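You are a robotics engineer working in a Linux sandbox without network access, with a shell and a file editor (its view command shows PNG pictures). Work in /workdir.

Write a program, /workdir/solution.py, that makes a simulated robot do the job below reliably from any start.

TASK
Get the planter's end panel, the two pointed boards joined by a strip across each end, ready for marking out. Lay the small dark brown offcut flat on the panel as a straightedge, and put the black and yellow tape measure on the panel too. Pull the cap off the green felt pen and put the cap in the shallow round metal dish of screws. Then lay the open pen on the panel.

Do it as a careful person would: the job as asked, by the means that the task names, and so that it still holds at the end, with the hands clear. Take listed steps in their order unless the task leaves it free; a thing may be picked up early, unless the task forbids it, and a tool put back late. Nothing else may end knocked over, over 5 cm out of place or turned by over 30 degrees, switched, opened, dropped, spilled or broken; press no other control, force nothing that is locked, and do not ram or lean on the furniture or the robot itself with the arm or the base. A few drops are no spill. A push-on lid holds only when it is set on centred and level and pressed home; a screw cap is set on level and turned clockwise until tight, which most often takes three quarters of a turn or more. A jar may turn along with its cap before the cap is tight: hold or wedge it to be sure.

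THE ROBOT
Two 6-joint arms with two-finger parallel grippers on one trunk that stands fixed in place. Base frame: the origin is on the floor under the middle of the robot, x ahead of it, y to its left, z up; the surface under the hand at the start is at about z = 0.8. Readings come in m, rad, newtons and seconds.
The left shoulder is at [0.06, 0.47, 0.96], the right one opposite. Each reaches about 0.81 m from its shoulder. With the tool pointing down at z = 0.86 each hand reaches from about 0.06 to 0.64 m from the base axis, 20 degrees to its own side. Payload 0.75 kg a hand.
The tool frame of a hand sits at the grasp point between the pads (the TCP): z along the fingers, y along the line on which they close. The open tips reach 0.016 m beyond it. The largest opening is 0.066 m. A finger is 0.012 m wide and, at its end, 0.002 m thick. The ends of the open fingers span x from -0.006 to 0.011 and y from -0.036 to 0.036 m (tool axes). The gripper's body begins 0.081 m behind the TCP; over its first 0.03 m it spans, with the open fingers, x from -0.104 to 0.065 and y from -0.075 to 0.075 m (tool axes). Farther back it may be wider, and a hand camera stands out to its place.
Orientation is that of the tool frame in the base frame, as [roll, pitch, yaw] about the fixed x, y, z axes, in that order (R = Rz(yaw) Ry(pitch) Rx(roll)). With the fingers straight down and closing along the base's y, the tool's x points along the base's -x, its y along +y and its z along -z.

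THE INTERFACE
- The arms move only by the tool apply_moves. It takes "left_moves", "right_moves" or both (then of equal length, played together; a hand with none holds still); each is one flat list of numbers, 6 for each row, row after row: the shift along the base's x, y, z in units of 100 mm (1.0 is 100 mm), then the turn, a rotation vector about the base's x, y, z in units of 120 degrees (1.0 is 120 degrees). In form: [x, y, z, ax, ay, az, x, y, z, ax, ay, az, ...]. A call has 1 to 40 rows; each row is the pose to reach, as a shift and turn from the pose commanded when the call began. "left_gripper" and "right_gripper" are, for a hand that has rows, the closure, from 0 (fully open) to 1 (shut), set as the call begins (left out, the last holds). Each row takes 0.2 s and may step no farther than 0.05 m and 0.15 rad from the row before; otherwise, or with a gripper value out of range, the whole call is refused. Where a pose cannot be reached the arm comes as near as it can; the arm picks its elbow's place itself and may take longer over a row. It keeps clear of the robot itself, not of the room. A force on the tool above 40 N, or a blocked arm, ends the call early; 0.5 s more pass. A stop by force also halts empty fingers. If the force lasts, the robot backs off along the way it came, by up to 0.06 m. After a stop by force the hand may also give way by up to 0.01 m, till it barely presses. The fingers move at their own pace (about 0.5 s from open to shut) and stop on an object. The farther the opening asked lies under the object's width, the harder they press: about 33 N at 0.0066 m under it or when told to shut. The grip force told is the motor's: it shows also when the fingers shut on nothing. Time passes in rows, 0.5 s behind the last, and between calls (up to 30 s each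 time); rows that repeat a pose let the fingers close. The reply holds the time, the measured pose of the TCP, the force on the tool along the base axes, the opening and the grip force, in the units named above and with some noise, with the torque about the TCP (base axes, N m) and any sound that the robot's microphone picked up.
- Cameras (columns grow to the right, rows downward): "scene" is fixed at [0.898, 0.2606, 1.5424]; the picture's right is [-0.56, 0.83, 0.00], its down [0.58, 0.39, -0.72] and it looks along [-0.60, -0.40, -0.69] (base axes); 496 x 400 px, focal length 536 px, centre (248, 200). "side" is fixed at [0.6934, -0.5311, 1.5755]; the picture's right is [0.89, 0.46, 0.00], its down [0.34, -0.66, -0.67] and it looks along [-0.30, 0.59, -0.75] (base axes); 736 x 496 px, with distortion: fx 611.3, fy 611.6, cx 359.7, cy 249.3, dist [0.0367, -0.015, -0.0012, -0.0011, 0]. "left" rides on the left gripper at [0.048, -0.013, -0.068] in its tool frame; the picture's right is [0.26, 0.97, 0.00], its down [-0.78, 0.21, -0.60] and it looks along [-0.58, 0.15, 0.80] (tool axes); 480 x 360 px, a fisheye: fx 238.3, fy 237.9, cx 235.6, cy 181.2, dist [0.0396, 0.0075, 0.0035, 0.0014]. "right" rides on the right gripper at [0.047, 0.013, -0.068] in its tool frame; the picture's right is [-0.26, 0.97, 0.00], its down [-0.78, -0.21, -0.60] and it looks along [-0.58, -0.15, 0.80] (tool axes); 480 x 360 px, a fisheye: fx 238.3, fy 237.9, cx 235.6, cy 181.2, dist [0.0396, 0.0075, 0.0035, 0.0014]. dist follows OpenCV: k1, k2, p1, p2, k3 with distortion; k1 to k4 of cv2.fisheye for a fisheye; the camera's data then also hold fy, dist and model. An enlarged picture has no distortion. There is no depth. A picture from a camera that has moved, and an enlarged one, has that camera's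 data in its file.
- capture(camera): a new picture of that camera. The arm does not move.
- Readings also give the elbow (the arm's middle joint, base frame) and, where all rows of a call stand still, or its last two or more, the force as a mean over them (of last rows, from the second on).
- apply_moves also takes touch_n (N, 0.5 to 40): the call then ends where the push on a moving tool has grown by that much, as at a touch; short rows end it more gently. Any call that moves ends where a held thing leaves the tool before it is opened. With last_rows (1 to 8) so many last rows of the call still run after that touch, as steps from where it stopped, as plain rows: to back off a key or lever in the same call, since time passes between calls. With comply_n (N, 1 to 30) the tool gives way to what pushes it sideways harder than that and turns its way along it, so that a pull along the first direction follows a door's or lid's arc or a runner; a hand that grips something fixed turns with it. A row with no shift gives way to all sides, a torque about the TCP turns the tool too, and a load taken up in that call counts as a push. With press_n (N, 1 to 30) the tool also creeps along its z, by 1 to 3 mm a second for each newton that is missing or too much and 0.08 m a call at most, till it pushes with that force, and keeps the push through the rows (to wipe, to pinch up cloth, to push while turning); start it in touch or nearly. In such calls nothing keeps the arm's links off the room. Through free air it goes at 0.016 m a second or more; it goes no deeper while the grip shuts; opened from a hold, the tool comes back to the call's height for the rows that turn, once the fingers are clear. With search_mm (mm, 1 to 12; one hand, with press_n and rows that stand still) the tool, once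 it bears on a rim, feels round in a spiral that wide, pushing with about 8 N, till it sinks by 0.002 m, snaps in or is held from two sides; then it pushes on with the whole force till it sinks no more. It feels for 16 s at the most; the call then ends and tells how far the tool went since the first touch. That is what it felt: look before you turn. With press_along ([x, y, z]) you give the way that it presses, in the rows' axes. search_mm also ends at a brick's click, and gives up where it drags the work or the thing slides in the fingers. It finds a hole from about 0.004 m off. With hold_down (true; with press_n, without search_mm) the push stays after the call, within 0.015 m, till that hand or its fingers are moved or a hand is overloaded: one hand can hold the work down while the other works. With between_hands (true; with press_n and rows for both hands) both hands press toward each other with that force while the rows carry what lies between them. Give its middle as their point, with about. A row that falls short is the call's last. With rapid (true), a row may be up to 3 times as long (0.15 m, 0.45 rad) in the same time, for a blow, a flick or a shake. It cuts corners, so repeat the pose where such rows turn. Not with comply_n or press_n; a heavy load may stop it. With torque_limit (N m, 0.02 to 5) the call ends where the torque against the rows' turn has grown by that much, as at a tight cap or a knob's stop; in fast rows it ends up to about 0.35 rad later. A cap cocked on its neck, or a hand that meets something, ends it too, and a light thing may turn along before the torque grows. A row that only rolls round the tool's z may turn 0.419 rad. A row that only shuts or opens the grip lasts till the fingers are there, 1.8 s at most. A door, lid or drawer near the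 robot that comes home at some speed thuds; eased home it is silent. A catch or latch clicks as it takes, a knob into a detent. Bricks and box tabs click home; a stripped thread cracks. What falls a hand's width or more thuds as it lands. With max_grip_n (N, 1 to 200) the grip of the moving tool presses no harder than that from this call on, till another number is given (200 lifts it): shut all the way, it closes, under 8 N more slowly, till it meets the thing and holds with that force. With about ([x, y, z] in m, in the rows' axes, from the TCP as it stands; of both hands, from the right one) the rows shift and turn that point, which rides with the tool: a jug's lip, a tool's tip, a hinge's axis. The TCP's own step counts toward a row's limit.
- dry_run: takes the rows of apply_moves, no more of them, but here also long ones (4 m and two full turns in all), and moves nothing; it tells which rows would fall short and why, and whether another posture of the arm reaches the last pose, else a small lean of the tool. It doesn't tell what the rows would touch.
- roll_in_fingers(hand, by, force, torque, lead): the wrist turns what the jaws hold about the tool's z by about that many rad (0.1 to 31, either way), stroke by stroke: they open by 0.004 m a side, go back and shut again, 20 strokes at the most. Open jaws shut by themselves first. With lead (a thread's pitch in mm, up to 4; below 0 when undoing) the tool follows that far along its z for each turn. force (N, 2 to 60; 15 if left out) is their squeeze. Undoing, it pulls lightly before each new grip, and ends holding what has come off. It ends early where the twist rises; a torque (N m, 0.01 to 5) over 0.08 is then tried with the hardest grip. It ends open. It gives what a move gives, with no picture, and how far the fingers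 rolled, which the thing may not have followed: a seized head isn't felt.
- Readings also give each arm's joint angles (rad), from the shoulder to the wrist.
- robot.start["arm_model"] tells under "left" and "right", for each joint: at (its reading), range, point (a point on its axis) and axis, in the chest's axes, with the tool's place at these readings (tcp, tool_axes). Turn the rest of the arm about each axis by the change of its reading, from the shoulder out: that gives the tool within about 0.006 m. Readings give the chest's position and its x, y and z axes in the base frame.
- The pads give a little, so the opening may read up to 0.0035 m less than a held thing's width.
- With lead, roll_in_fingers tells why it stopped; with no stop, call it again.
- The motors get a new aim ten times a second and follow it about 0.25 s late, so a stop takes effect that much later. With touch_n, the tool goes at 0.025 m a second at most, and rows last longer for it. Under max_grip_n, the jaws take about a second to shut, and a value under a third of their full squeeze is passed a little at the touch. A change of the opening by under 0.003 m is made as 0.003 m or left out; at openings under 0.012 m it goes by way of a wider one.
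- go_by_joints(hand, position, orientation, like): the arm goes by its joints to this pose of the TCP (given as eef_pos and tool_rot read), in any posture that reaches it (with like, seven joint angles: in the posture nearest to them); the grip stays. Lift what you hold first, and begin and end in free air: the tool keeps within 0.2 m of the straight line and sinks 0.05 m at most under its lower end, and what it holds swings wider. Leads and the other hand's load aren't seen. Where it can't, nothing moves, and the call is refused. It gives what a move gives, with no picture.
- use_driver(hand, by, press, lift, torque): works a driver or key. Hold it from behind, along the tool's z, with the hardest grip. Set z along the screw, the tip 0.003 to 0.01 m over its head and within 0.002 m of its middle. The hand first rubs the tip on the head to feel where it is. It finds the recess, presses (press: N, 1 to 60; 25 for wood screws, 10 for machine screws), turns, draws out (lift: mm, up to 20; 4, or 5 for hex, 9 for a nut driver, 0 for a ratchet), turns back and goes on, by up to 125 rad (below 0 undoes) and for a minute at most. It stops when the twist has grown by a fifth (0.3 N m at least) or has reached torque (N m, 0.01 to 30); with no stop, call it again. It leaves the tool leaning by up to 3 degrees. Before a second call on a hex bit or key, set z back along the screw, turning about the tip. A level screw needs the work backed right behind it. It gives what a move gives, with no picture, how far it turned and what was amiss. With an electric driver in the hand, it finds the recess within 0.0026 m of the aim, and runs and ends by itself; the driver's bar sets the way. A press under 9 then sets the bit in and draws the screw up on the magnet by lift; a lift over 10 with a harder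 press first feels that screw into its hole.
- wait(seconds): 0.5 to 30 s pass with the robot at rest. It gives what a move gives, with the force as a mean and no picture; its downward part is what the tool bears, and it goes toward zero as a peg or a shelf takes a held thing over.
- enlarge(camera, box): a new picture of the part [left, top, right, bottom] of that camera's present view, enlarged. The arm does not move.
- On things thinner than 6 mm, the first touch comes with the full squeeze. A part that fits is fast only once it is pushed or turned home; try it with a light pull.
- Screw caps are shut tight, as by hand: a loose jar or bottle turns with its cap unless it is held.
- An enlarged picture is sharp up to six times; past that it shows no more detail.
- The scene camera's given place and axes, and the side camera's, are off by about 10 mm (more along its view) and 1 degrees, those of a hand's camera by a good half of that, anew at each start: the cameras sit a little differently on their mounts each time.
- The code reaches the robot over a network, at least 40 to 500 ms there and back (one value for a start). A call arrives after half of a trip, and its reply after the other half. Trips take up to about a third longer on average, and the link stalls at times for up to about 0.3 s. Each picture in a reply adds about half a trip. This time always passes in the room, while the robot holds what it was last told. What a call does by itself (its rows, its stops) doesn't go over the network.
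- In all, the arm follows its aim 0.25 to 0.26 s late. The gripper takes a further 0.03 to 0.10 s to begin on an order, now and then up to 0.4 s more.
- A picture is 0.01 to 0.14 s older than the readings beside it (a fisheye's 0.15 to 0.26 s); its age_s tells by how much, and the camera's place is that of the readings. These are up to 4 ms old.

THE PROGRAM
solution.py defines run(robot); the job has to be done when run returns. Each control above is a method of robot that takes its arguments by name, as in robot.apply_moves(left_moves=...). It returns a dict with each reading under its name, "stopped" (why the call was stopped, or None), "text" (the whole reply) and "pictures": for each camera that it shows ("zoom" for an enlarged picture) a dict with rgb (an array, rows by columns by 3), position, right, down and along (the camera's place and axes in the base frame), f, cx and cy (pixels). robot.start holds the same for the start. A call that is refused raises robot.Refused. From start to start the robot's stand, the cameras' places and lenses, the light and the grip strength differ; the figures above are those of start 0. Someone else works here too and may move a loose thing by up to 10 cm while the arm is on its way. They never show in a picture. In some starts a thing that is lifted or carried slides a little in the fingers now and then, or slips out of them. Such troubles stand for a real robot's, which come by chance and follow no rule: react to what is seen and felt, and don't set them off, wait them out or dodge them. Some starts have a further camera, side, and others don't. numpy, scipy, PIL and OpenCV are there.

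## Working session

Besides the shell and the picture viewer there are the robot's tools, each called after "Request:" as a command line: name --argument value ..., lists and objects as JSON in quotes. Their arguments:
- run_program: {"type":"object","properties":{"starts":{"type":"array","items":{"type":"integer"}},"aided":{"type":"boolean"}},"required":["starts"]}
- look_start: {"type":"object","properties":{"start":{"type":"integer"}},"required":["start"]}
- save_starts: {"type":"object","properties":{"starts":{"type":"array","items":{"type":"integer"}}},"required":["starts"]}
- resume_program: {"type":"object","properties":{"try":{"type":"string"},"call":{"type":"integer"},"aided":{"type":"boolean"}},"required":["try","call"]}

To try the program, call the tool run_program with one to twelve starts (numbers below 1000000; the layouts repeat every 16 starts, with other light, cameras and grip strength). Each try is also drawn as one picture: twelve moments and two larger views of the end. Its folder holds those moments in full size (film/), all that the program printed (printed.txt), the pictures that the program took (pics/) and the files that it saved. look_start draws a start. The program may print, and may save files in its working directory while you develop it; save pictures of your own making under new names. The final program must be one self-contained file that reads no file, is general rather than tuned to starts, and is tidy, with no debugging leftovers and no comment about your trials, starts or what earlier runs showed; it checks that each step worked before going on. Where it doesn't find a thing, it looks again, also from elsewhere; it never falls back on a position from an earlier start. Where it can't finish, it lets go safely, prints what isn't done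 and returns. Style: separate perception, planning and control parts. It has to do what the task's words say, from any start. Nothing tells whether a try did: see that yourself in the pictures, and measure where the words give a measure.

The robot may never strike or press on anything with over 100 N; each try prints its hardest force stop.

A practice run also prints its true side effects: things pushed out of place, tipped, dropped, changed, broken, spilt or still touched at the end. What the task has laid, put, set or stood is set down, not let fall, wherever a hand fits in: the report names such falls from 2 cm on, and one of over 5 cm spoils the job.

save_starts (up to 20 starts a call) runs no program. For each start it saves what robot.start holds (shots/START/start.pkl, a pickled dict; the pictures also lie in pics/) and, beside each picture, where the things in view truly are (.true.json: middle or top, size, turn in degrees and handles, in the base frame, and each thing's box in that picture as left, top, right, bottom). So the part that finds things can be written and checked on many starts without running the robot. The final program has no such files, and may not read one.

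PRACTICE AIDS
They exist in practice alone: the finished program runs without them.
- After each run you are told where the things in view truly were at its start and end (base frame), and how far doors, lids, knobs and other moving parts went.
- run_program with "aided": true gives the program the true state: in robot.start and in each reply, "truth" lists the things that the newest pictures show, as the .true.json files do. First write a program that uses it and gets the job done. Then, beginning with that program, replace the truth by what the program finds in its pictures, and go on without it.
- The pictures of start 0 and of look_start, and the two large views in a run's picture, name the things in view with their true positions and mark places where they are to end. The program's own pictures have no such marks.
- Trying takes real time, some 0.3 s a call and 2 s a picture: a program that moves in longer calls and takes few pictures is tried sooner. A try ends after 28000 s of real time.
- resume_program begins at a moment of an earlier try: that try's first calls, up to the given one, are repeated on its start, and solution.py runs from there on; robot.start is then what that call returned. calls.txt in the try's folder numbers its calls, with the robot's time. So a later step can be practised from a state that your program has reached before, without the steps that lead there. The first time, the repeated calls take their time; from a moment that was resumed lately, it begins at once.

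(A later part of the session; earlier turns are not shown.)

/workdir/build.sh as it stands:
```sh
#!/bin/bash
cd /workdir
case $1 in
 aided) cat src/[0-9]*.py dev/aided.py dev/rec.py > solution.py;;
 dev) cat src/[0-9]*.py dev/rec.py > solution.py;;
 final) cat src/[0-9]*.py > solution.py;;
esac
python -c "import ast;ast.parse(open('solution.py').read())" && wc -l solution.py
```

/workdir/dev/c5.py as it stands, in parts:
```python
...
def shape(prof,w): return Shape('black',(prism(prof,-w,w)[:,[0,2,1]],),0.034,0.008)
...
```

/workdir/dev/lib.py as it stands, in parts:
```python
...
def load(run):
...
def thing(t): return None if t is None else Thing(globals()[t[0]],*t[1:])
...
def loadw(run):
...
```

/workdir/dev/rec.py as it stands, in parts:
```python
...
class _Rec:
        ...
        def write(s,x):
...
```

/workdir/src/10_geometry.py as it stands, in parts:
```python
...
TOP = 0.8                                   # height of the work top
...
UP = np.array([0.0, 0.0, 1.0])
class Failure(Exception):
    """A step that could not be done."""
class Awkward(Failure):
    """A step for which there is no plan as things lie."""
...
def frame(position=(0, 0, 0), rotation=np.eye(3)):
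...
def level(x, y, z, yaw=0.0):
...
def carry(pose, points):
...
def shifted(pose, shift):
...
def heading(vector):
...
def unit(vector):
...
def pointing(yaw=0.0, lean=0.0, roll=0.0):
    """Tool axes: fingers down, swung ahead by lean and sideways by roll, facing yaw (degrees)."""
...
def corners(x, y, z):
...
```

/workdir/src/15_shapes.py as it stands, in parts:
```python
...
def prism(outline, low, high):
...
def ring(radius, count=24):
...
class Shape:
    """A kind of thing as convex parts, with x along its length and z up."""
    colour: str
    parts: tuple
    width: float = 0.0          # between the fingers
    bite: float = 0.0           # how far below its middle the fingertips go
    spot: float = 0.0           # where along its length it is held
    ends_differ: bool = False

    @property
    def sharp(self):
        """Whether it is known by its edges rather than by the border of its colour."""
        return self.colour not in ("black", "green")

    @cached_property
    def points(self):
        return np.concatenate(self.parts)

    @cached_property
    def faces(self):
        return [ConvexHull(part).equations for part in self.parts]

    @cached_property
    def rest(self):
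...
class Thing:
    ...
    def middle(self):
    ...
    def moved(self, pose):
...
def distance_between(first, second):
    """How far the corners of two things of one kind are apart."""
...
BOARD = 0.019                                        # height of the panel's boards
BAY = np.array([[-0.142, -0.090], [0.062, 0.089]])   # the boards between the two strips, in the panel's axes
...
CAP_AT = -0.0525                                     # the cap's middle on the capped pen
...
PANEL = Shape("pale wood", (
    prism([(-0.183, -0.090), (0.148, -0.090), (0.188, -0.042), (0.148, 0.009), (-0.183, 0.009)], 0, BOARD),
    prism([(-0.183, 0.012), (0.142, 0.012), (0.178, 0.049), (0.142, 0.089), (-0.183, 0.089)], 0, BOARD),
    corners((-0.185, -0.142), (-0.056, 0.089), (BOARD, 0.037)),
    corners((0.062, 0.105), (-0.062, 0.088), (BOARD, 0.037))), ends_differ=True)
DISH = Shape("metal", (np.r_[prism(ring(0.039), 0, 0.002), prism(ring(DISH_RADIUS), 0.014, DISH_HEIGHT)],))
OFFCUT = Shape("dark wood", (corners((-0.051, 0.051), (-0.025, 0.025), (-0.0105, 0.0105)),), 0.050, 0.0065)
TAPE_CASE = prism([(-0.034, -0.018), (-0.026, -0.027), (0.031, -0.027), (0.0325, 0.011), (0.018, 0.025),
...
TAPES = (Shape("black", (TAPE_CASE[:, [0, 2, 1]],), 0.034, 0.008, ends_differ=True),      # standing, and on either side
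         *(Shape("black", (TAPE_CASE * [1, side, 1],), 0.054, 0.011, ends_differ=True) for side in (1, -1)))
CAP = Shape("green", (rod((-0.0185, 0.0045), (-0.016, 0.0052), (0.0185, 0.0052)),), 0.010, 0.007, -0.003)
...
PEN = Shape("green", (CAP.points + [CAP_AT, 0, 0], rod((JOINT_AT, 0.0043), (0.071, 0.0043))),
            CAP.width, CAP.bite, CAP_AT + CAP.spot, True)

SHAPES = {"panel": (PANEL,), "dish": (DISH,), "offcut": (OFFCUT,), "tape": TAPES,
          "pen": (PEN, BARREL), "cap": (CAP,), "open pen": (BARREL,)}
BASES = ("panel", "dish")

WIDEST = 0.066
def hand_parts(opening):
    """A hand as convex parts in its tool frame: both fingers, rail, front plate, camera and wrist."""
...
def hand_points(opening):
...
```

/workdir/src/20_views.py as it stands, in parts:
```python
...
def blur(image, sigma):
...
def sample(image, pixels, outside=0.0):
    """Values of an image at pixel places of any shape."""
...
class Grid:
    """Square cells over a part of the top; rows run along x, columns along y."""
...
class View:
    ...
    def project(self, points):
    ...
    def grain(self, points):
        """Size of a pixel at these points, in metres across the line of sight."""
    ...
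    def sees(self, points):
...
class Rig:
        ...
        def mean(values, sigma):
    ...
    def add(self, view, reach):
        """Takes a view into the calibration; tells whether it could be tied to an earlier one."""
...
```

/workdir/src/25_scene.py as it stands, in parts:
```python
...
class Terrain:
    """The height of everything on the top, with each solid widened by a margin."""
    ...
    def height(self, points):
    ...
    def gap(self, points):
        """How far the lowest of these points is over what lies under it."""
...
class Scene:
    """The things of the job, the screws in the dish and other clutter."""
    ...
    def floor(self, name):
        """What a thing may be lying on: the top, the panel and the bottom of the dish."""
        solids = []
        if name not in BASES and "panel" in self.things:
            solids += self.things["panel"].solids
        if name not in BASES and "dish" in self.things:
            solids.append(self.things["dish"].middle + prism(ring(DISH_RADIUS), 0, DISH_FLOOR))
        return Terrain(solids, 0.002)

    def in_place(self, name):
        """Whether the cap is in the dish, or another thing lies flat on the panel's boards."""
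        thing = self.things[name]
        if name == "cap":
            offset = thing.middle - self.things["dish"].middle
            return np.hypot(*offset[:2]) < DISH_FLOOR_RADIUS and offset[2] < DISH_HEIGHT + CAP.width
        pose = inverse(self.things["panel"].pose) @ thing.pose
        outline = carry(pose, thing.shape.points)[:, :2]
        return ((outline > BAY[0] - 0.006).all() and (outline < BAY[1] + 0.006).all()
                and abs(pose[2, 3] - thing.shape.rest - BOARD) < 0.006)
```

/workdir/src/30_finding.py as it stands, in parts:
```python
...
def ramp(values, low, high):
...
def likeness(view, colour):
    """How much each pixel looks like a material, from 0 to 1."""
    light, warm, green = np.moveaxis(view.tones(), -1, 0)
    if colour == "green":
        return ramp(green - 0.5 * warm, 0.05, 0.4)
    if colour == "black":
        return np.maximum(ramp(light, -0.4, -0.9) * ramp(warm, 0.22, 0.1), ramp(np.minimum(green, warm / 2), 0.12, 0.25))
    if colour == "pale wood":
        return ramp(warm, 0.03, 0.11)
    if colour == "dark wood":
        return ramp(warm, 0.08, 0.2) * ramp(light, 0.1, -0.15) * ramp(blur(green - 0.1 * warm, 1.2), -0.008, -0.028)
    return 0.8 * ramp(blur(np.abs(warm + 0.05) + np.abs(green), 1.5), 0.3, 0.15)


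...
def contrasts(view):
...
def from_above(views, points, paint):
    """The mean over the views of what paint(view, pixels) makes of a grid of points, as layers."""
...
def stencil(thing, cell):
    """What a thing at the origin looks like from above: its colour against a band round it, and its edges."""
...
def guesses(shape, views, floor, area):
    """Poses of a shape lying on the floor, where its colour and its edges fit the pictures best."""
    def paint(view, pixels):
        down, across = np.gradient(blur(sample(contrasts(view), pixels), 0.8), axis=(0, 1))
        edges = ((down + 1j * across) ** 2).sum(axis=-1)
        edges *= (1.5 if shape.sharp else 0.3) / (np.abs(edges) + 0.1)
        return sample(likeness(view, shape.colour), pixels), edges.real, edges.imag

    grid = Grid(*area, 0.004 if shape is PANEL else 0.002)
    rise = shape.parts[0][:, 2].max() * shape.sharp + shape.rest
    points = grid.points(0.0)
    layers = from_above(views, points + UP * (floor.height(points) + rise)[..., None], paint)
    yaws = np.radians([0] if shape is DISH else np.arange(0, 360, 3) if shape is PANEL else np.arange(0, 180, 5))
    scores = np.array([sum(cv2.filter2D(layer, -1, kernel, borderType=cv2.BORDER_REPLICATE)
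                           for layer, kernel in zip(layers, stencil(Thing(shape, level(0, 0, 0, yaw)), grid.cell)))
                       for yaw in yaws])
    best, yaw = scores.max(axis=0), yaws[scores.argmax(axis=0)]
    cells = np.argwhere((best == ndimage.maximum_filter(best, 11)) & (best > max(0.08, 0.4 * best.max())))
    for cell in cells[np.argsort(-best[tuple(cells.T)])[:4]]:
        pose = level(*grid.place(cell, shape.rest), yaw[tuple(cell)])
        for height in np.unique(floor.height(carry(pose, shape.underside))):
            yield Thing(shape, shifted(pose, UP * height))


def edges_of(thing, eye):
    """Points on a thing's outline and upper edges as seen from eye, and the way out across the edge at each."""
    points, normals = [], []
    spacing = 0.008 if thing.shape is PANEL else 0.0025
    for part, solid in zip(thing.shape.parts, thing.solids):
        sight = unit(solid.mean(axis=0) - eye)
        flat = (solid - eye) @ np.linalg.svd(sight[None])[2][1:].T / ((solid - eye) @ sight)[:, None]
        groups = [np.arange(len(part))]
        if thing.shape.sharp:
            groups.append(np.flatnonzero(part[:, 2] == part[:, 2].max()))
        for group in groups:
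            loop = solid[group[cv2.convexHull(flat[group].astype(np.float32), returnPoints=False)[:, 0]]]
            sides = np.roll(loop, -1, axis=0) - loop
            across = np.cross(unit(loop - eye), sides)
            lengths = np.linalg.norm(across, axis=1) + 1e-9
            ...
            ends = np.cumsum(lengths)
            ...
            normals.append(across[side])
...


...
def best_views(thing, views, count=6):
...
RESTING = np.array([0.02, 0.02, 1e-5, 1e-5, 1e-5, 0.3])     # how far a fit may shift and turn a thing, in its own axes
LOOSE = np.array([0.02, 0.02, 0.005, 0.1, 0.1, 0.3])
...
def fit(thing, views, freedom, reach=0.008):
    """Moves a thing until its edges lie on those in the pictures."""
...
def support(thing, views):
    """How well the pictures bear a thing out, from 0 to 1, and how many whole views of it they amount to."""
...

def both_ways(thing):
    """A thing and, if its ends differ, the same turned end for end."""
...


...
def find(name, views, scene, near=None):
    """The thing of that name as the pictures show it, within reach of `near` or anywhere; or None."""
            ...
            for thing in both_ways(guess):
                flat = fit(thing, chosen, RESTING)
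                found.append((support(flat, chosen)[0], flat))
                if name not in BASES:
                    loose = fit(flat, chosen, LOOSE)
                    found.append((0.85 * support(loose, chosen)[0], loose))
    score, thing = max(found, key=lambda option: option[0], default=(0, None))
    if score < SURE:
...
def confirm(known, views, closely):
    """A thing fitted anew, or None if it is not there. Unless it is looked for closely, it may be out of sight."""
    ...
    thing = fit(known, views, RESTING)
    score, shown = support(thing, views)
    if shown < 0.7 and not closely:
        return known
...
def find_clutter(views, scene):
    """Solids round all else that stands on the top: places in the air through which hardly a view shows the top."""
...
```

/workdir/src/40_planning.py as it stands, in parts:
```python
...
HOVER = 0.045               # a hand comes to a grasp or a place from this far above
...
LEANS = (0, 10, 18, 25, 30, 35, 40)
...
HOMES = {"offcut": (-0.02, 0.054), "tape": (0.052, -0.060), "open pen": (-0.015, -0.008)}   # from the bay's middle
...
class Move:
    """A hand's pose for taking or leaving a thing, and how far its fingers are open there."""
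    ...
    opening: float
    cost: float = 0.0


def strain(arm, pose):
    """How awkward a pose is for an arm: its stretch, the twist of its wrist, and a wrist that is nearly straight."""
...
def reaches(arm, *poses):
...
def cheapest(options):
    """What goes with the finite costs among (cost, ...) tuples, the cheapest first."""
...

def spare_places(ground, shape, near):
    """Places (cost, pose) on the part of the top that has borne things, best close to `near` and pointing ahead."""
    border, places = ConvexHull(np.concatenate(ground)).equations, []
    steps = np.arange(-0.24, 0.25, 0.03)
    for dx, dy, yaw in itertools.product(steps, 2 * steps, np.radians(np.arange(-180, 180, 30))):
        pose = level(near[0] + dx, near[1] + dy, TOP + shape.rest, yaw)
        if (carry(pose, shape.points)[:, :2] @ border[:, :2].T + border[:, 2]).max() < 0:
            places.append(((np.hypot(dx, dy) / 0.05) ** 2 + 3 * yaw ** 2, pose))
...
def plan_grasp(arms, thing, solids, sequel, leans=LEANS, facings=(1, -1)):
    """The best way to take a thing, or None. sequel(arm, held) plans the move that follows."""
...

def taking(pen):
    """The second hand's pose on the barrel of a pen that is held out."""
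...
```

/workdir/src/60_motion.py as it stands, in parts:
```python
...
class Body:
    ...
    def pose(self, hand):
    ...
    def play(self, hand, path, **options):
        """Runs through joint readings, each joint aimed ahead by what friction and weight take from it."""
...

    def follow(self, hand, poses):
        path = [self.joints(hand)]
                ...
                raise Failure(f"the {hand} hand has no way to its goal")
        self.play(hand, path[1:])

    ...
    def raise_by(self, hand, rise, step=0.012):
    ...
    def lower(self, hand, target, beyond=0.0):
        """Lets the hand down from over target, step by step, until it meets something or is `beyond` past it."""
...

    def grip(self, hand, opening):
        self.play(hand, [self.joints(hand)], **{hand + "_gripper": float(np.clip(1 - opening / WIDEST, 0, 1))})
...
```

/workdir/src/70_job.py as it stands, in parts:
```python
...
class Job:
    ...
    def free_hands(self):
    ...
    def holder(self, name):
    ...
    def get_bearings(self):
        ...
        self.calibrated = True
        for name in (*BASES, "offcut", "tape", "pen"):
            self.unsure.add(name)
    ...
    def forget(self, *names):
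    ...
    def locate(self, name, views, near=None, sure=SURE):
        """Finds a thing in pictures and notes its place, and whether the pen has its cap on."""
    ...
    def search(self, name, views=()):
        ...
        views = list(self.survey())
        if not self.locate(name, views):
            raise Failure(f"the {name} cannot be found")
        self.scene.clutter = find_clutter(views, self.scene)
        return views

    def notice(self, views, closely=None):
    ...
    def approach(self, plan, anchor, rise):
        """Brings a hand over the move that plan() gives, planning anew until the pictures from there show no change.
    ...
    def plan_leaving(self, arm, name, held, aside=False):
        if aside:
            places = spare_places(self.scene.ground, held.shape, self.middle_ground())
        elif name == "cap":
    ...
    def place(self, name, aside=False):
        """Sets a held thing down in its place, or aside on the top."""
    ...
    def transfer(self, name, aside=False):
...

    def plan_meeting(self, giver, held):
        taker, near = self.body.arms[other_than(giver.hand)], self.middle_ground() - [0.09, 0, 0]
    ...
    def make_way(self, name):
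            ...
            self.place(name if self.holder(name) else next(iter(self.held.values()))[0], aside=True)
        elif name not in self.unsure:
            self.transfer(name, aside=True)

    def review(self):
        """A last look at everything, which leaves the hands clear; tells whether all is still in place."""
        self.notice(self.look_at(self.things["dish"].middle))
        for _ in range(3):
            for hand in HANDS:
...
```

View /workdir/pics/g4.png

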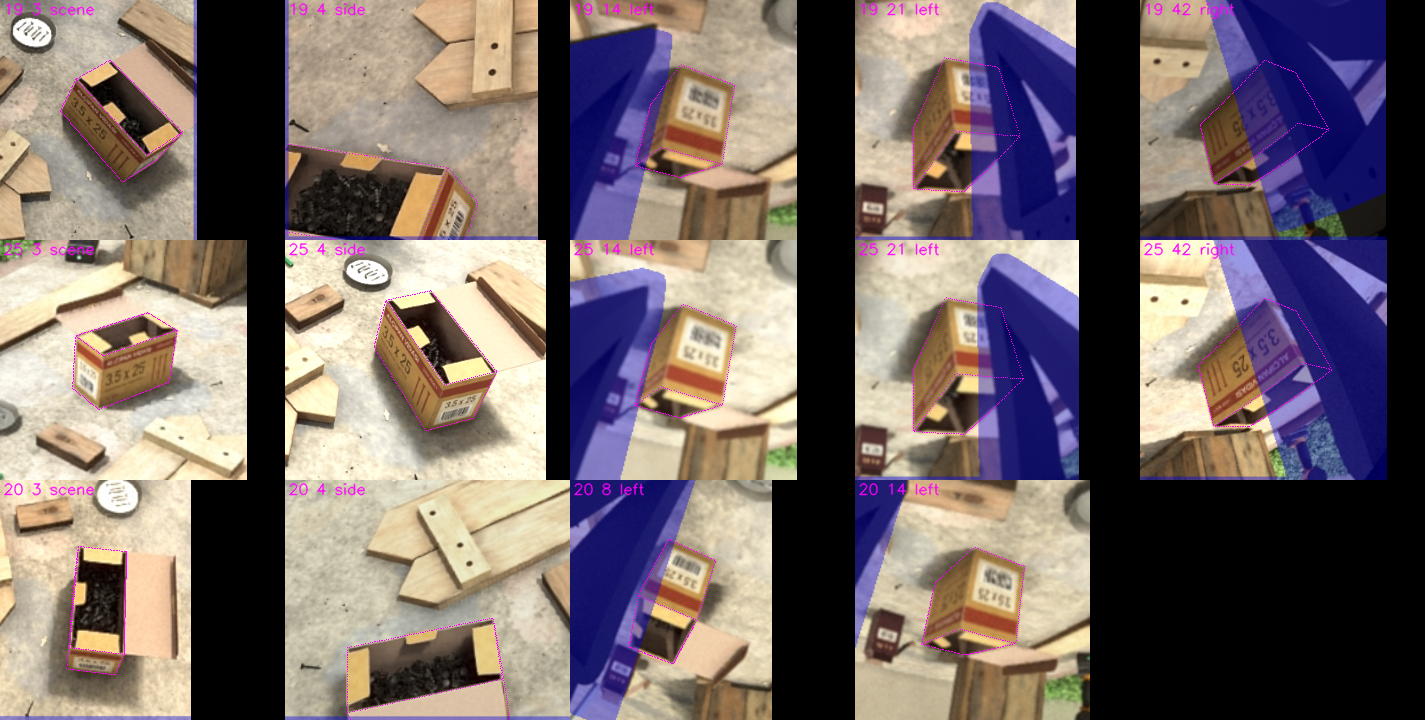

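```bash
cd /workdir; python - <<'E'
p='src/15_shapes.py'; s=open(p).read()
s=s.replace('''OFFCUT = Shape(''','''CARTON = Shape("card", (corners((-0.0805, 0.0805), (-0.0385, 0.0385), (0, 0.108)),
                        corners((-0.0805, 0.0805), (0.0385, 0.117), (0.108, 0.111))), ends_differ=True)
OFFCUT = Shape(''')
s=s.replace('''"dish": (DISH,), "offcut"''','''"dish": (DISH,), "screw box": (CARTON,), "offcut"''')
open(p,'w').write(s)
p='src/30_finding.py'; s=open(p).read()
s=s.replace('''    if colour == "dark wood":''','''    if colour == "card":
        return np.maximum(ramp(warm, 0.05, 0.2), ramp(light, -0.7, -1.2))
    if colour == "dark wood":''')
open(p,'w').write(s)
E
cd dev; cat > g5.py <<'E'
from lib import *
import lib
lib.BASES=BASES+('screw box',)
for run in sorted(glob.glob('/workdir/runs/01[01]_*')):
    run=run.split('/')[-1]; D=loadw(run); V=[D['views'][c] for c in D['asks'][0]['views']]
    sc=Scene(); sc.things={a['args'][0]:thing(a['out']) for a in D['asks'][:6] if a['fn']=='find'}
    o=sc.things['panel'].middle-[.52,-.07,0]; T=Thing(CARTON,level(.713+o[0],.142+o[1],TOP,np.radians(-18)))
    out=[]
    for W in (V,[v for v in V if v.camera!='side']):
        t0=time.time(); t=find('screw box',W,sc); ch=best_views(T,W)
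        out.append(('None' if t is None else '%.0f mm c=%.2f'%(distance_between(t,T)*1000,t.clarity))+' true %.2f/%.1f'%support(fit(T,ch,RESTING),ch)+' %.0fs'%(time.time()-t0))
    print(run,out)
E
python g5.py
```

```text
010_start10 ['1 mm c=0.58 true 0.58/3.7 3s', '2 mm c=0.56 true 0.56/2.9 2s']
010_start11 ['2 mm c=0.66 true 0.61/2.7 3s', '1 mm c=0.62 true 0.62/2.4 2s']
010_start12 ['2 mm c=0.50 true 0.51/2.8 3s', 'None true 0.57/2.0 2s']
010_start14 ['2 mm c=0.57 true 0.57/2.9 3s', 'None true 0.58/2.0 2s']
010_start2 ['3 mm c=0.57 true 0.57/3.3 3s', '2 mm c=0.55 true 0.56/2.4 2s']
010_start8 ['2 mm c=0.57 true 0.57/3.1 3s', 'None true 0.58/2.2 2s']
011_start16 ['5 mm c=0.64 true 0.62/2.8 2s', '5 mm c=0.67 true 0.66/2.8 2s']
011_start17 ['2 mm c=0.68 true 0.63/2.6 3s', '3 mm c=0.69 true 0.64/2.7 2s']
011_start18 ['2 mm c=0.52 true 0.52/3.5 3s', '2 mm c=0.50 true 0.51/2.6 2s']
011_start19 ['3 mm c=0.67 true 0.63/2.8 3s', '4 mm c=0.64 true 0.63/2.8 2s']
011_start20 ['1 mm c=0.59 true 0.59/3.8 3s', '2 mm c=0.56 true 0.56/3.2 2s']
011_start21 ['4 mm c=0.60 true 0.60/3.0 3s', '4 mm c=0.58 true 0.57/2.6 2s']
011_start22 ['2 mm c=0.57 true 0.55/3.0 3s', '2 mm c=0.61 true 0.57/2.1 2s']
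011_start23 ['3 mm c=0.63 true 0.63/3.0 3s', '84 mm c=0.31 true 0.62/2.3 2s']
011_start24 ['3 mm c=0.59 true 0.54/2.9 3s', 'None true 0.57/2.0 2s']
011_start25 ['4 mm c=0.54 true 0.54/3.9 3s', '4 mm c=0.56 true 0.55/3.0 2s']
011_start26 ['2 mm c=0.57 true 0.57/4.2 3s', '75 mm c=0.35 true 0.54/3.3 2s']
011_start27 ['3 mm c=0.55 true 0.55/4.0 3s', '2 mm c=0.55 true 0.55/3.1 2s']
```

```bash
cd /workdir; ls shots/*/pics/*side.png | wc -l; ls -d shots/* | wc -l; for r in runs/0*; do ls $r/pics/000_side.png >/dev/null 2>&1 || echo no side $r; done
cd dev; cat > g6.py <<'E'
from lib import *
import lib
lib.BASES=BASES+('screw box',)
BODY=Shape('card',CARTON.parts[:1])
def mk(rises,lo,ew):
  def fa(views, points, paint):
    total, weights = 0.0, 0.01
    for view in views:
        weight = view.sees(points) * ramp(unit(view.eye - points)[..., 2], lo, 0.9) ** (2 if lo>.3 else 1)
        weight = (weight / (1 + view.grain(points) / 0.001))[..., None]
        total, weights = total + weight * np.dstack(paint(view, view.project(points))), weights + weight
    return np.moveaxis(total / weights, -1, 0).astype(np.float32)
  def guesses(shape, views, floor, area):
    def paint(view, pixels):
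        down, across = np.gradient(blur(sample(contrasts(view), pixels), 0.8), axis=(0, 1))
        edges = ((down + 1j * across) ** 2).sum(axis=-1)
        edges *= ew / (np.abs(edges) + 0.1)
        return sample(likeness(view, shape.colour), pixels), edges.real, edges.imag
    grid = Grid(*area, 0.004)
    layers = np.mean([fa(views, grid.points(TOP+r), paint) for r in rises],axis=0)
    yaws = np.radians(np.arange(0, 180, 5))
    scores = np.array([sum(cv2.filter2D(layer, -1, kernel, borderType=cv2.BORDER_REPLICATE)
                           for layer, kernel in zip(layers, stencil(Thing(BODY, level(0, 0, 0, yaw)), grid.cell)))
                       for yaw in yaws])
    best, yaw = scores.max(axis=0), yaws[scores.argmax(axis=0)]
    cells = np.argwhere((best == ndimage.maximum_filter(best, 11)) & (best > max(0.08, 0.4 * best.max())))
    for cell in cells[np.argsort(-best[tuple(cells.T)])[:4]]:
        yield Thing(shape, level(*grid.place(cell, TOP), yaw[tuple(cell)]))
  return guesses
for run in ['010_start12','010_start14','010_start8','011_start23','011_start24','011_start26','011_start19']:
    D=loadw(run); V=[D['views'][c] for c in D['asks'][0]['views'] if D['views'][c].camera!='side']
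    sc=Scene(); sc.things={a['args'][0]:thing(a['out']) for a in D['asks'][:6] if a['fn']=='find'}
    o=sc.things['panel'].middle-[.52,-.07,0]; T=Thing(CARTON,level(.713+o[0],.142+o[1],TOP,np.radians(-18)))
    out=[]
    for p in (((.108,),.35,1.5),((0,),.35,1.5),((0,.108),.35,1.5),((0,),.1,1.5),((0,.108),.1,1.5),((0,.054,.108),.1,2.5)):
        lib.guesses=mk(*p); t=find('screw box',V,sc)
        out.append('None' if t is None else '%.0f mm c=%.2f'%(distance_between(t,T)*1000,t.clarity))
    print(run,out)
E
python g6.py
```

```text
16
16
no side runs/012_start24
no side runs/013_start24
no side runs/014_start24
010_start12 ['None', 'None', '3 mm c=0.60', 'None', '3 mm c=0.60', '3 mm c=0.60']
010_start14 ['None', '2 mm c=0.56', '2 mm c=0.56', '2 mm c=0.56', '2 mm c=0.56', '2 mm c=0.56']
010_start8 ['None', '1 mm c=0.58', '1 mm c=0.58', '1 mm c=0.58', '1 mm c=0.58', '1 mm c=0.58']
011_start23 ['3 mm c=0.62', '3 mm c=0.62', '3 mm c=0.62', '3 mm c=0.62', '3 mm c=0.62', '3 mm c=0.62']
011_start24 ['None', '2 mm c=0.57', '2 mm c=0.57', '2 mm c=0.57', '2 mm c=0.57', '2 mm c=0.57']
011_start26 ['4 mm c=0.54', 'None', '4 mm c=0.54', '4 mm c=0.54', '4 mm c=0.54', '4 mm c=0.54']
011_start19 ['4 mm c=0.64', '4 mm c=0.64', '4 mm c=0.64', '4 mm c=0.64', '4 mm c=0.64', '4 mm c=0.64']
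```

```bash
cd /workdir; python - <<'E'
def sub(p,*pairs):
    s=open(p).read()
    for a,b in pairs:
        assert s.count(a)==1,(p,a,s.count(a))
        s=s.replace(a,b)
    open(p,'w').write(s)
sub('src/15_shapes.py',('''BASES = ("panel", "dish")
''','''BASES = ("panel", "dish")                            # what things are put on
UNHANDLED = (*BASES, "screw box")
'''))
sub('src/25_scene.py',('''        solids = []
        if name not in BASES and "panel" in self.things:
            solids += self.things["panel"].solids
        if name not in BASES and "dish" in self.things:
''','''        solids = []
        if name not in UNHANDLED and "panel" in self.things:
            solids += self.things["panel"].solids
        if name not in UNHANDLED and "dish" in self.things:
'''),('''    def in_place(self, name):''','''    def bears(self, points):
        """Whether these points are over the part of the top that is known to bear things."""
        border = ConvexHull(np.concatenate(self.ground)).equations
        return (points[:, :2] @ border[:, :2].T + border[:, 2]).max() < 0

    def in_place(self, name):'''))
sub('src/30_finding.py',('''    grid = Grid(*area, 0.004 if shape is PANEL else 0.002)
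    rise = shape.parts[0][:, 2].max() * shape.sharp + shape.rest
    points = grid.points(0.0)
    layers = from_above(views, points + UP * (floor.height(points) + rise)[..., None], paint)
''','''    grid = Grid(*area, 0.004 if shape.large else 0.002)
    body, rises = shape, [shape.parts[0][:, 2].max() * shape.sharp + shape.rest]
    if shape is CARTON:
        body, rises = replace(shape, parts=shape.parts[:1]), [0.0] + rises
    points = grid.points(floor.height(grid.points(0.0)))
    layers = np.mean([from_above(views, points + UP * rise, paint) for rise in rises], axis=0)
'''),('stencil(Thing(shape, level(0, 0, 0, yaw)), grid.cell)','stencil(Thing(body, level(0, 0, 0, yaw)), grid.cell)'),
('0.008 if thing.shape is PANEL else 0.0025','0.008 if thing.shape.large else 0.0025'),
('''                found.append((support(flat, chosen)[0], flat))
                if name not in BASES:
                    loose = fit(flat, chosen, LOOSE)
                    found.append((0.85 * support(loose, chosen)[0], loose))
''','''                found.append((certainty(flat, chosen), flat))
                if name not in UNHANDLED:
                    loose = fit(flat, chosen, LOOSE)
                    found.append((0.85 * certainty(loose, chosen), loose))
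'''),('''def both_ways(thing):''','''def certainty(thing, views, enough=1.5):
    """The support for a thing, less where the pictures amount to fewer than enough whole views of it."""
    score, shown = support(thing, views)
    return score * min(shown / enough, 1)


def both_ways(thing):'''),
('''        score, shown = support(thing, views)
        found.append((score * min(shown, 1) - 0.1''','''        found.append((certainty(thing, views, 1.0) - 0.1'''))
sub('src/15_shapes.py',('''    @cached_property
    def points(self):''','''    @property
    def large(self):
        return np.abs(self.points).max() > 0.1

    @cached_property
    def points(self):'''))
sub('src/40_planning.py',('''    cost: float = 0.0

''','''    cost: float = 0.0
    shift: tuple = (0.0, 0.0, 0.0)      # how far it slides the thing from there

'''),('''def spare_places(ground, shape, near):''','''def spare_places(scene, shape, near):'''),
('''    border, places = ConvexHull(np.concatenate(ground)).equations, []
    steps = np.arange(-0.24, 0.25, 0.03)
''','''    steps, places = np.arange(-0.24, 0.25, 0.03), []
'''),('''        if (carry(pose, shape.points)[:, :2] @ border[:, :2].T + border[:, 2]).max() < 0:''','''        if scene.bears(carry(pose, shape.points)):'''),
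('''def taking(pen):''','''def plan_drag(arms, scene, name):
    """The best way to slide a thing under shut fingertips to where it can be grasped, or None."""
    thing, solids, ends = scene.things[name], scene.solids(name), []
    bare, wide, under = Terrain(solids), Terrain(solids, 0.008), carry(thing.pose, thing.shape.underside)
    for shift in np.concatenate([prism(ring(distance, 12), 0, 0)[:12] for distance in (0.03, 0.06, 0.09)]):
        gaps = [bare.gap(under + share * shift) for share in (0.25, 0.5, 0.75)] + [wide.gap(under + shift)]
        if np.abs(np.subtract(gaps, wide.gap(under + shift))).max() < 0.003 and abs(gaps[-1]) < 0.003 \\
                and scene.bears(under + shift):
            grasp = plan_grasp(arms, thing.moved(frame(shift)), solids, lambda arm, _: Move(arm.hand, None, 0))
            ends.append((np.linalg.norm(shift) / 0.03 + (grasp.cost if grasp else np.inf), shift))
    top, options = np.r_[thing.middle[:2], np.concatenate(thing.solids)[:, 2].max()], []
    for (cost, shift), arm, swing, lean in itertools.product(cheapest(ends), arms, range(-60, 61, 20), LEANS[2:]):
        axes = pointing(np.degrees(heading(top - arm.shoulder)) + swing, lean)
        tip = min(hand_parts(0)[0] @ axes.T, key=lambda corner: corner[2])
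        tool = frame(top - tip, axes)
        options.append((cost + max(strain(arm, tool), strain(arm, shifted(tool, shift))), arm, tool, shift))
    for cost, arm, tool, shift in cheapest(options):
        way = [shifted(tool, share * shift) for share in (0, 0.5, 1)]
        if all(wide.gap(carry(pose, hand_points(0))) > 0 for pose in way) and reaches(arm, *way):
            return Move(arm.hand, tool, 0.0, cost, shift)
    return None


def taking(pen):'''))
sub('src/60_motion.py',('''    def follow(self, hand, poses):''','''    def follow(self, hand, poses, **options):'''),('self.play(hand, path[1:])','self.play(hand, path[1:], **options)'),
('''    def grip(self, hand, opening):''','''    def slide(self, hand, shift, push):
        """Moves the hand slowly along what it rests on, pressing down on it."""
        start = self.pose(hand)
        shares = np.linspace(0, 1, int(np.linalg.norm(shift) / 0.004) + 2)
        self.follow(hand, [shifted(start, share * shift) for share in shares], press_n=push, press_along=[0, 0, -1])

    def grip(self, hand, opening):'''))
sub('src/70_job.py',('for name in (*BASES, "offcut", "tape", "pen"):','for name in (*UNHANDLED, "offcut", "tape", "pen"):'),
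('''        if not self.locate(name, views):
            raise Failure(f"the {name} cannot be found")
''','''        if not self.locate(name, views):
            if name != "screw box":
                raise Failure(f"the {name} cannot be found")
            self.forget(name)
'''),('spare_places(self.scene.ground,','spare_places(self.scene,'),
('''    def plan_meeting(self, giver, held):''','''    def drag(self, name):
        """Slides a thing that no hand can grasp to where one can."""
        def plan():
            move = plan_drag([body.arms[hand] for hand in self.free_hands()], self.scene, name)
            if move is None:
                raise Awkward(f"the {name} can be neither taken nor slid")
            return move

        body = self.body
        move = self.approach(plan, name, HOVER)
        body.grip(move.hand, 0)
        self.unsure.add(name)
        body.lower(move.hand, move.pose, 0.006)
        body.slide(move.hand, move.shift, 3)
        self.things[name] = self.things[name].moved(frame(move.shift))
        body.raise_by(move.hand, HOVER, 0.008)

    def plan_meeting(self, giver, held):'''),
('''        elif name not in self.unsure:
            self.transfer(name, aside=True)
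''','''        elif name not in self.unsure:
            try:
                self.transfer(name, aside=True)
            except Awkward:
                if self.holder(name) is None:
                    self.drag(name)
'''))
E
./build.sh dev; cd dev; sed -i "/^lib.BASES/d" g5.py; python g5.py | cut -c1-100
cat > g7.py <<'E'
from lib import *
n=bad=0
for run in sorted(glob.glob('/workdir/runs/01[01]_*')):
    run=run.split('/')[-1]; D=loadw(run); V=[D['views'][c] for c in D['asks'][0]['views']]
    sc=Scene(); sc.things={a['args'][0]:thing(a['out']) for a in D['asks'][:6] if a['fn']=='find'}
    b=find('screw box',V,sc); sc.things['screw box']=b; cl=find_clutter(V,sc); R=[]
    for views in {tuple(a['views']) for a in D['asks'] if a['fn']=='confirm'}:
        W=[D['views'][c] for c in views]; t=confirm(b,W,False)
        if t is not b: R.append(None if t is None else round(distance_between(t,b)*1000))
    print(run,R,'clutter',[(s[:,:2].mean(0)*1000).round().tolist()+[round(s[0,2]-TOP,2)] for s in cl])
E
python g7.py
```

```text
1840 solution.py
010_start10 ['1 mm c=0.58 true 0.58/3.7 1s', '2 mm c=0.56 true 0.56/2.9 1s']
010_start11 ['1 mm c=0.66 true 0.61/2.7 1s', '1 mm c=0.62 true 0.62/2.4 1s']
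010_start12 ['2 mm c=0.51 true 0.52/2.8 1s', '3 mm c=0.60 true 0.57/2.0 1s']
010_start14 ['2 mm c=0.56 true 0.57/2.9 1s', 'None true 0.58/2.0 1s']
010_start2 ['2 mm c=0.57 true 0.57/3.3 1s', '2 mm c=0.56 true 0.56/2.4 1s']
010_start8 ['3 mm c=0.57 true 0.57/3.1 1s', '1 mm c=0.58 true 0.58/2.2 1s']
011_start16 ['5 mm c=0.66 true 0.62/2.8 1s', '6 mm c=0.66 true 0.65/2.8 1s']
011_start17 ['2 mm c=0.68 true 0.64/2.6 1s', '3 mm c=0.69 true 0.65/2.7 1s']
011_start18 ['2 mm c=0.52 true 0.52/3.5 1s', '2 mm c=0.50 true 0.51/2.6 1s']
011_start19 ['3 mm c=0.66 true 0.64/2.8 1s', '4 mm c=0.64 true 0.63/2.8 1s']
011_start20 ['1 mm c=0.59 true 0.59/3.9 1s', '2 mm c=0.56 true 0.56/3.2 1s']
011_start21 ['4 mm c=0.59 true 0.59/3.0 1s', '3 mm c=0.58 true 0.58/2.6 1s']
011_start22 ['2 mm c=0.58 true 0.55/3.0 1s', '2 mm c=0.61 true 0.57/2.1 1s']
011_start23 ['3 mm c=0.63 true 0.63/3.0 1s', '3 mm c=0.62 true 0.62/2.3 1s']
011_start24 ['3 mm c=0.59 true 0.55/2.9 1s', '2 mm c=0.57 true 0.57/2.0 1s']
011_start25 ['4 mm c=0.54 true 0.54/3.9 1s', '4 mm c=0.56 true 0.54/3.1 1s']
011_start26 ['2 mm c=0.57 true 0.57/4.2 1s', '3 mm c=0.54 true 0.54/3.2 1s']
011_start27 ['3 mm c=0.55 true 0.55/4.0 1s', '2 mm c=0.55 true 0.55/3.0 1s']
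010_start10 [2, 2, 2, 2, 5, 1] clutter [[682.0, -523.0, np.float64(0.04)], [645.0, 448.0, np.float64(0.04)], [645.0, -519.0, np.float64(0.06)]]
010_start11 [2, 2, 2, 2, 2] clutter [[612.0, 435.0, np.float64(0.04)]]
010_start12 [1, 1, 1] clutter [[829.0, 142.0, np.float64(0.04)], [829.0, 141.0, np.float64(0.06)], [829.0, 141.0, np.float64(0.08)], [829.0, 131.0, np.float64(0.1)], [834.0, 143.0, np.float64(0.12)]]
010_start14 [3, 3, 3] clutter [[612.0, -524.0, np.float64(0.04)], [638.0, 430.0, np.float64(0.04)], [816.0, 158.0, np.float64(0.04)], [816.0, 158.0, np.float64(0.06)], [816.0, 158.0, np.float64(0.08)], [816.0, 158.0, np.float64(0.1)]]
010_start2 [2, 1, 2, 2, 2] clutter [[595.0, -519.0, np.float64(0.04)], [655.0, 425.0, np.float64(0.04)], [830.0, 159.0, np.float64(0.04)], [842.0, 410.0, np.float64(0.04)], [829.0, 156.0, np.float64(0.06)], [829.0, 157.0, np.float64(0.08)], [830.0, 157.0, np.float64(0.1)]]
010_start8 [1, 2, 1, 2, 1] clutter [[648.0, 428.0, np.float64(0.04)], [691.0, -518.0, np.float64(0.04)], [826.0, 175.0, np.float64(0.04)], [825.0, 171.0, np.float64(0.06)], [825.0, 170.0, np.float64(0.08)], [815.0, 152.0, np.float64(0.1)], [828.0, 182.0, np.float64(0.1)]]
011_start16 [2, 2, 1] clutter [[835.0, 132.0, np.float64(0.04)], [835.0, 132.0, np.float64(0.06)], [835.0, 132.0, np.float64(0.08)], [831.0, 117.0, np.float64(0.1)], [839.0, 155.0, np.float64(0.1)]]
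011_start17 [2, 3, 3, 2] clutter [[665.0, 425.0, np.float64(0.04)]]
011_start18 [2, 2, 3, 2, 3] clutter [[623.0, -522.0, np.float64(0.04)], [645.0, 425.0, np.float64(0.04)], [705.0, -519.0, np.float64(0.04)], [816.0, 153.0, np.float64(0.04)], [816.0, 151.0, np.float64(0.06)], [820.0, 150.0, np.float64(0.08)]]
011_start19 [] clutter [[834.0, 137.0, np.float64(0.04)], [835.0, 133.0, np.float64(0.06)], [834.0, 131.0, np.float64(0.08)], [834.0, 134.0, np.float64(0.1)]]
011_start20 [1, 2, 3, 3, 2] clutter [[681.0, -524.0, np.float64(0.04)]]
011_start21 [3, 2, 2] clutter [[649.0, -522.0, np.float64(0.04)], [632.0, 425.0, np.float64(0.04)], [820.0, 147.0, np.float64(0.04)], [815.0, 150.0, np.float64(0.06)]]
011_start22 [1, 2, 2, 2, 2] clutter [[630.0, 380.0, np.float64(0.04)], [830.0, 142.0, np.float64(0.04)], [832.0, 143.0, np.float64(0.06)], [831.0, 139.0, np.float64(0.08)], [830.0, 138.0, np.float64(0.1)], [846.0, 145.0, np.float64(0.12)], [846.0, 145.0, np.float64(0.14)], [846.0, 145.0, np.float64(0.16)]]
011_start23 [1, 2, 2, 4, 2, 3] clutter [[682.0, -523.0, np.float64(0.04)], [668.0, 423.0, np.float64(0.04)]]
011_start24 [1, 2, 2, 2] clutter [[653.0, -522.0, np.float64(0.04)], [832.0, 186.0, np.float64(0.04)], [832.0, 186.0, np.float64(0.06)], [835.0, 186.0, np.float64(0.08)], [827.0, 183.0, np.float64(0.1)], [827.0, 183.0, np.float64(0.12)]]
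011_start25 [] clutter [[600.0, 390.0, np.float64(0.04)], [660.0, 440.0, np.float64(0.04)], [733.0, 369.0, np.float64(0.04)], [834.0, 147.0, np.float64(0.04)], [834.0, 147.0, np.float64(0.06)], [835.0, 146.0, np.float64(0.08)]]
011_start26 [1, 1, 1, 1, 1, 1] clutter [[706.0, -525.0, np.float64(0.04)], [821.0, 458.0, np.float64(0.04)], [838.0, 454.0, np.float64(0.06)]]
011_start27 [1, 1, 1, 1, 1, 1, 1] clutter [[640.0, -519.0, np.float64(0.04)], [825.0, 175.0, np.float64(0.04)]]
```

```bash
cd /workdir; python - <<'E'
p='src/30_finding.py'; s=open(p).read()
s=s.replace("flat = fit(thing, chosen, RESTING)","flat = fit(thing, chosen, RESTING, 0.014 if shape is CARTON else 0.008)")
open(p,'w').write(s)
E
cd dev; python g5.py | cut -c1-100 | awk '{print $1,$2,$4,$8,$10}' | tr '\n' ';'
cat > mc.py <<'E'
from lib import *
start=pickle.load(open('/workdir/shots/0/start.pkl','rb'))
class R: pass
R.start=start
def job(o):
    j=Job(R); o=np.array([*o,0.])
    T={'panel':Thing(PANEL,level(.52,-.07,TOP)),'dish':Thing(DISH,level(.48,.25,TOP)),'screw box':Thing(CARTON,level(.713,.142,TOP,np.radians(-18))),
       'offcut':Thing(OFFCUT,level(.5,.1,TOP+OFFCUT.rest,np.pi/2)),'tape':Thing(TAPES[0],level(.44,-.25,TOP+.027)),'pen':Thing(PEN,level(.3135,.142,TOP+PEN.rest,-.017))}
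    for k,t in T.items():
        j.things[k]=t.moved(frame(o))
        if k!='pen': j.scene.ground.append(np.concatenate(j.things[k].solids)[:,:2])
    j.scene.screws=corners(np.linspace(-.027,.027,20),np.linspace(-.017,.017,12),(.006,))
    return j
def lay(j,name,xy):
    j.things[name]=Thing(j.things[name].shape,j.things['panel'].pose@level(*(BAY.mean(0)+xy),BOARD+j.things[name].shape.rest))
def pensequel(j):
    def sequel(arm, held):
        move = j.plan_leaving(arm, "cap", Thing(CAP, held.pose @ level(CAP_AT, 0, 0)))
        return move if move is not None and j.plan_meeting(arm, held) is not None else None
    return sequel
def status(j,name):
    arms=list(j.body.arms.values()); t=j.things[name]; S=j.scene.solids(name)
    g=plan_grasp(arms,t,S,pensequel(j),leans=(25,32),facings=(1,)) if name=='pen' else plan_grasp(arms,t,S,lambda a,h:j.plan_leaving(a,name,h))
    if g: return g.hand[0]
    if plan_grasp(arms,t,S,lambda a,h:j.plan_leaving(a,name,h,True)): return 'A'
    return 'D' if plan_drag(arms,j.scene,name) else '#'
if __name__=='__main__':
    print('span',job((0,0)).body.arms['left'].span)
    for moved,name in [a.split(':') for a in sys.argv[1:]]:
        rows={}
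        for o in ((0,0),(.05,.05),(0,.05)):
            for dx in np.arange(-.1,.101,.025):
                r=''
                for dy in np.arange(-.1,.101,.025):
                    j=job(o)
                    if name!='offcut': lay(j,'offcut',HOMES['offcut'])
                    if name=='pen': lay(j,'tape',HOMES['tape'])
                    t=j.things[moved]=j.things[moved].moved(frame((dx,dy,0)))
                    oth=[s for k,x in j.things.items() if k!=moved and not (moved=='panel' and x.middle[2]>.828) for s in (x.solids[:1] if k=='screw box' else x.solids)]
                    if np.hypot(dx,dy)>.104 or Terrain(oth,.002).height(carry(t.pose,t.shape.underside)).max()>TOP+.001 or t.middle[0]<.29+o[0]: r+=' '; continue
                    r+=status(j,name)
                rows.setdefault(round(dx,3),[]).append(r)
        print(moved,name); [print('%6.3f |'%k,' | '.join(v),'|') for k,v in rows.items()]
E
(timeout 550 python mc.py offcut:offcut tape:tape > /tmp/mc1.txt 2>&1 &) ; timeout 500 python mc.py pen:pen dish:pen; cat /tmp/mc1.txt
```

```text
010_start10 ['1 c=0.58 '2 c=0.56;010_start11 ['1 c=0.66 '1 c=0.62;010_start12 ['2 c=0.51 '3 c=0.60;010_start14 ['2 c=0.56 'None 0.58/2.0;010_start2 ['2 c=0.57 '2 c=0.56;010_start8 ['3 c=0.57 '1 c=0.58;011_start16 ['5 c=0.66 '5 c=0.66;011_start17 ['2 c=0.69 '3 c=0.69;011_start18 ['2 c=0.52 '2 c=0.50;011_start19 ['3 c=0.66 '4 c=0.64;011_start20 ['1 c=0.59 '2 c=0.56;011_start21 ['3 c=0.59 '3 c=0.58;011_start22 ['2 c=0.58 '2 c=0.61;011_start23 ['3 c=0.63 '3 c=0.62;011_start24 ['3 c=0.59 '2 c=0.57;011_start25 ['4 c=0.54 '4 c=0.56;011_start26 ['2 c=0.57 '3 c=0.54;011_start27 ['3 c=0.55 '2 c=0.55;span 0.6058568871976528
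offcut offcut
-0.100 |    r      |    l      |    l      |
-0.075 |    llll   |    llll   |    llll   |
-0.050 |    llll   |    llll   |    llll   |
-0.025 |    llll   |    llll   |    llll   |
-0.000 |    llll   |    llll   |    llll   |
 0.025 |    llll   |    llll   |    llll   |
 0.050 |    DDDll  |    DDDll  |    DDDll  |
 0.075 |    DDDD   |    DDDD   |    DDDD   |
 0.100 |    D      |    D      |    D      |
tape tape
-0.100 |    rrr    |    rrr    |    rrr    |
-0.075 |   rrrrr   |   rrrrr   |   rrrrr   |
-0.050 |  rrrrrr   |  rrrrrr   |  rrrrrr   |
-0.025 | rrrrrrr   | rrrrrrr   | rrrrrrr   |
-0.000 | rrrrrrr   | rrrrrrr   | rrrrrrr   |
 0.025 | rrrrrrr   | rrrrrrr   | rrrrrrr   |
 0.050 |  rrrrrr   |  rrrrrr   |  rrrrrr   |
 0.075 |   rrrrr   |   rrrrr   |   rrrrr   |
 0.100 |    rrr    |    rrr    |    rrr    |
```

```bash
cd /workdir; ./build.sh dev; cd dev; cat > mc2.py <<'E'
from mc import *
import cProfile,pstats
j=job((0,0)); lay(j,'offcut',HOMES['offcut']); lay(j,'tape',HOMES['tape'])
cProfile.run("print(status(j,'pen'))",'/tmp/prof'); pstats.Stats('/tmp/prof').sort_stats('cumtime').print_stats(10)
E
python mc2.py | tail -18 | cut -c1-140
```

```text
1840 solution.py
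         1075652 function calls (1075644 primitive calls) in 5.800 seconds

   Ordered by: cumulative time
   List reduced from 195 to 10 due to restriction <10>

   ncalls  tottime  percall  cumtime  percall filename:lineno(function)
        1    0.000    0.000    5.806    5.806 {built-in method builtins.exec}
        1    0.000    0.000    5.806    5.806 <string>:1(<module>)
        1    0.000    0.000    5.806    5.806 /workdir/dev/mc.py:21(status)
        1    0.000    0.000    5.805    5.805 /workdir/src/40_planning.py:116(plan_grasp)
        2    0.000    0.000    5.776    2.888 /workdir/dev/mc.py:17(sequel)
        2    0.003    0.002    5.686    2.843 /workdir/src/70_job.py:302(plan_meeting)
        2    0.070    0.035    5.682    2.841 /workdir/src/40_planning.py:162(plan_handover)
     5072    0.004    0.000    0.430    0.000 /workdir/src/40_planning.py:157(taking)
     5076    0.034    0.000    0.423    0.000 /workdir/src/40_planning.py:48(gripping)
```

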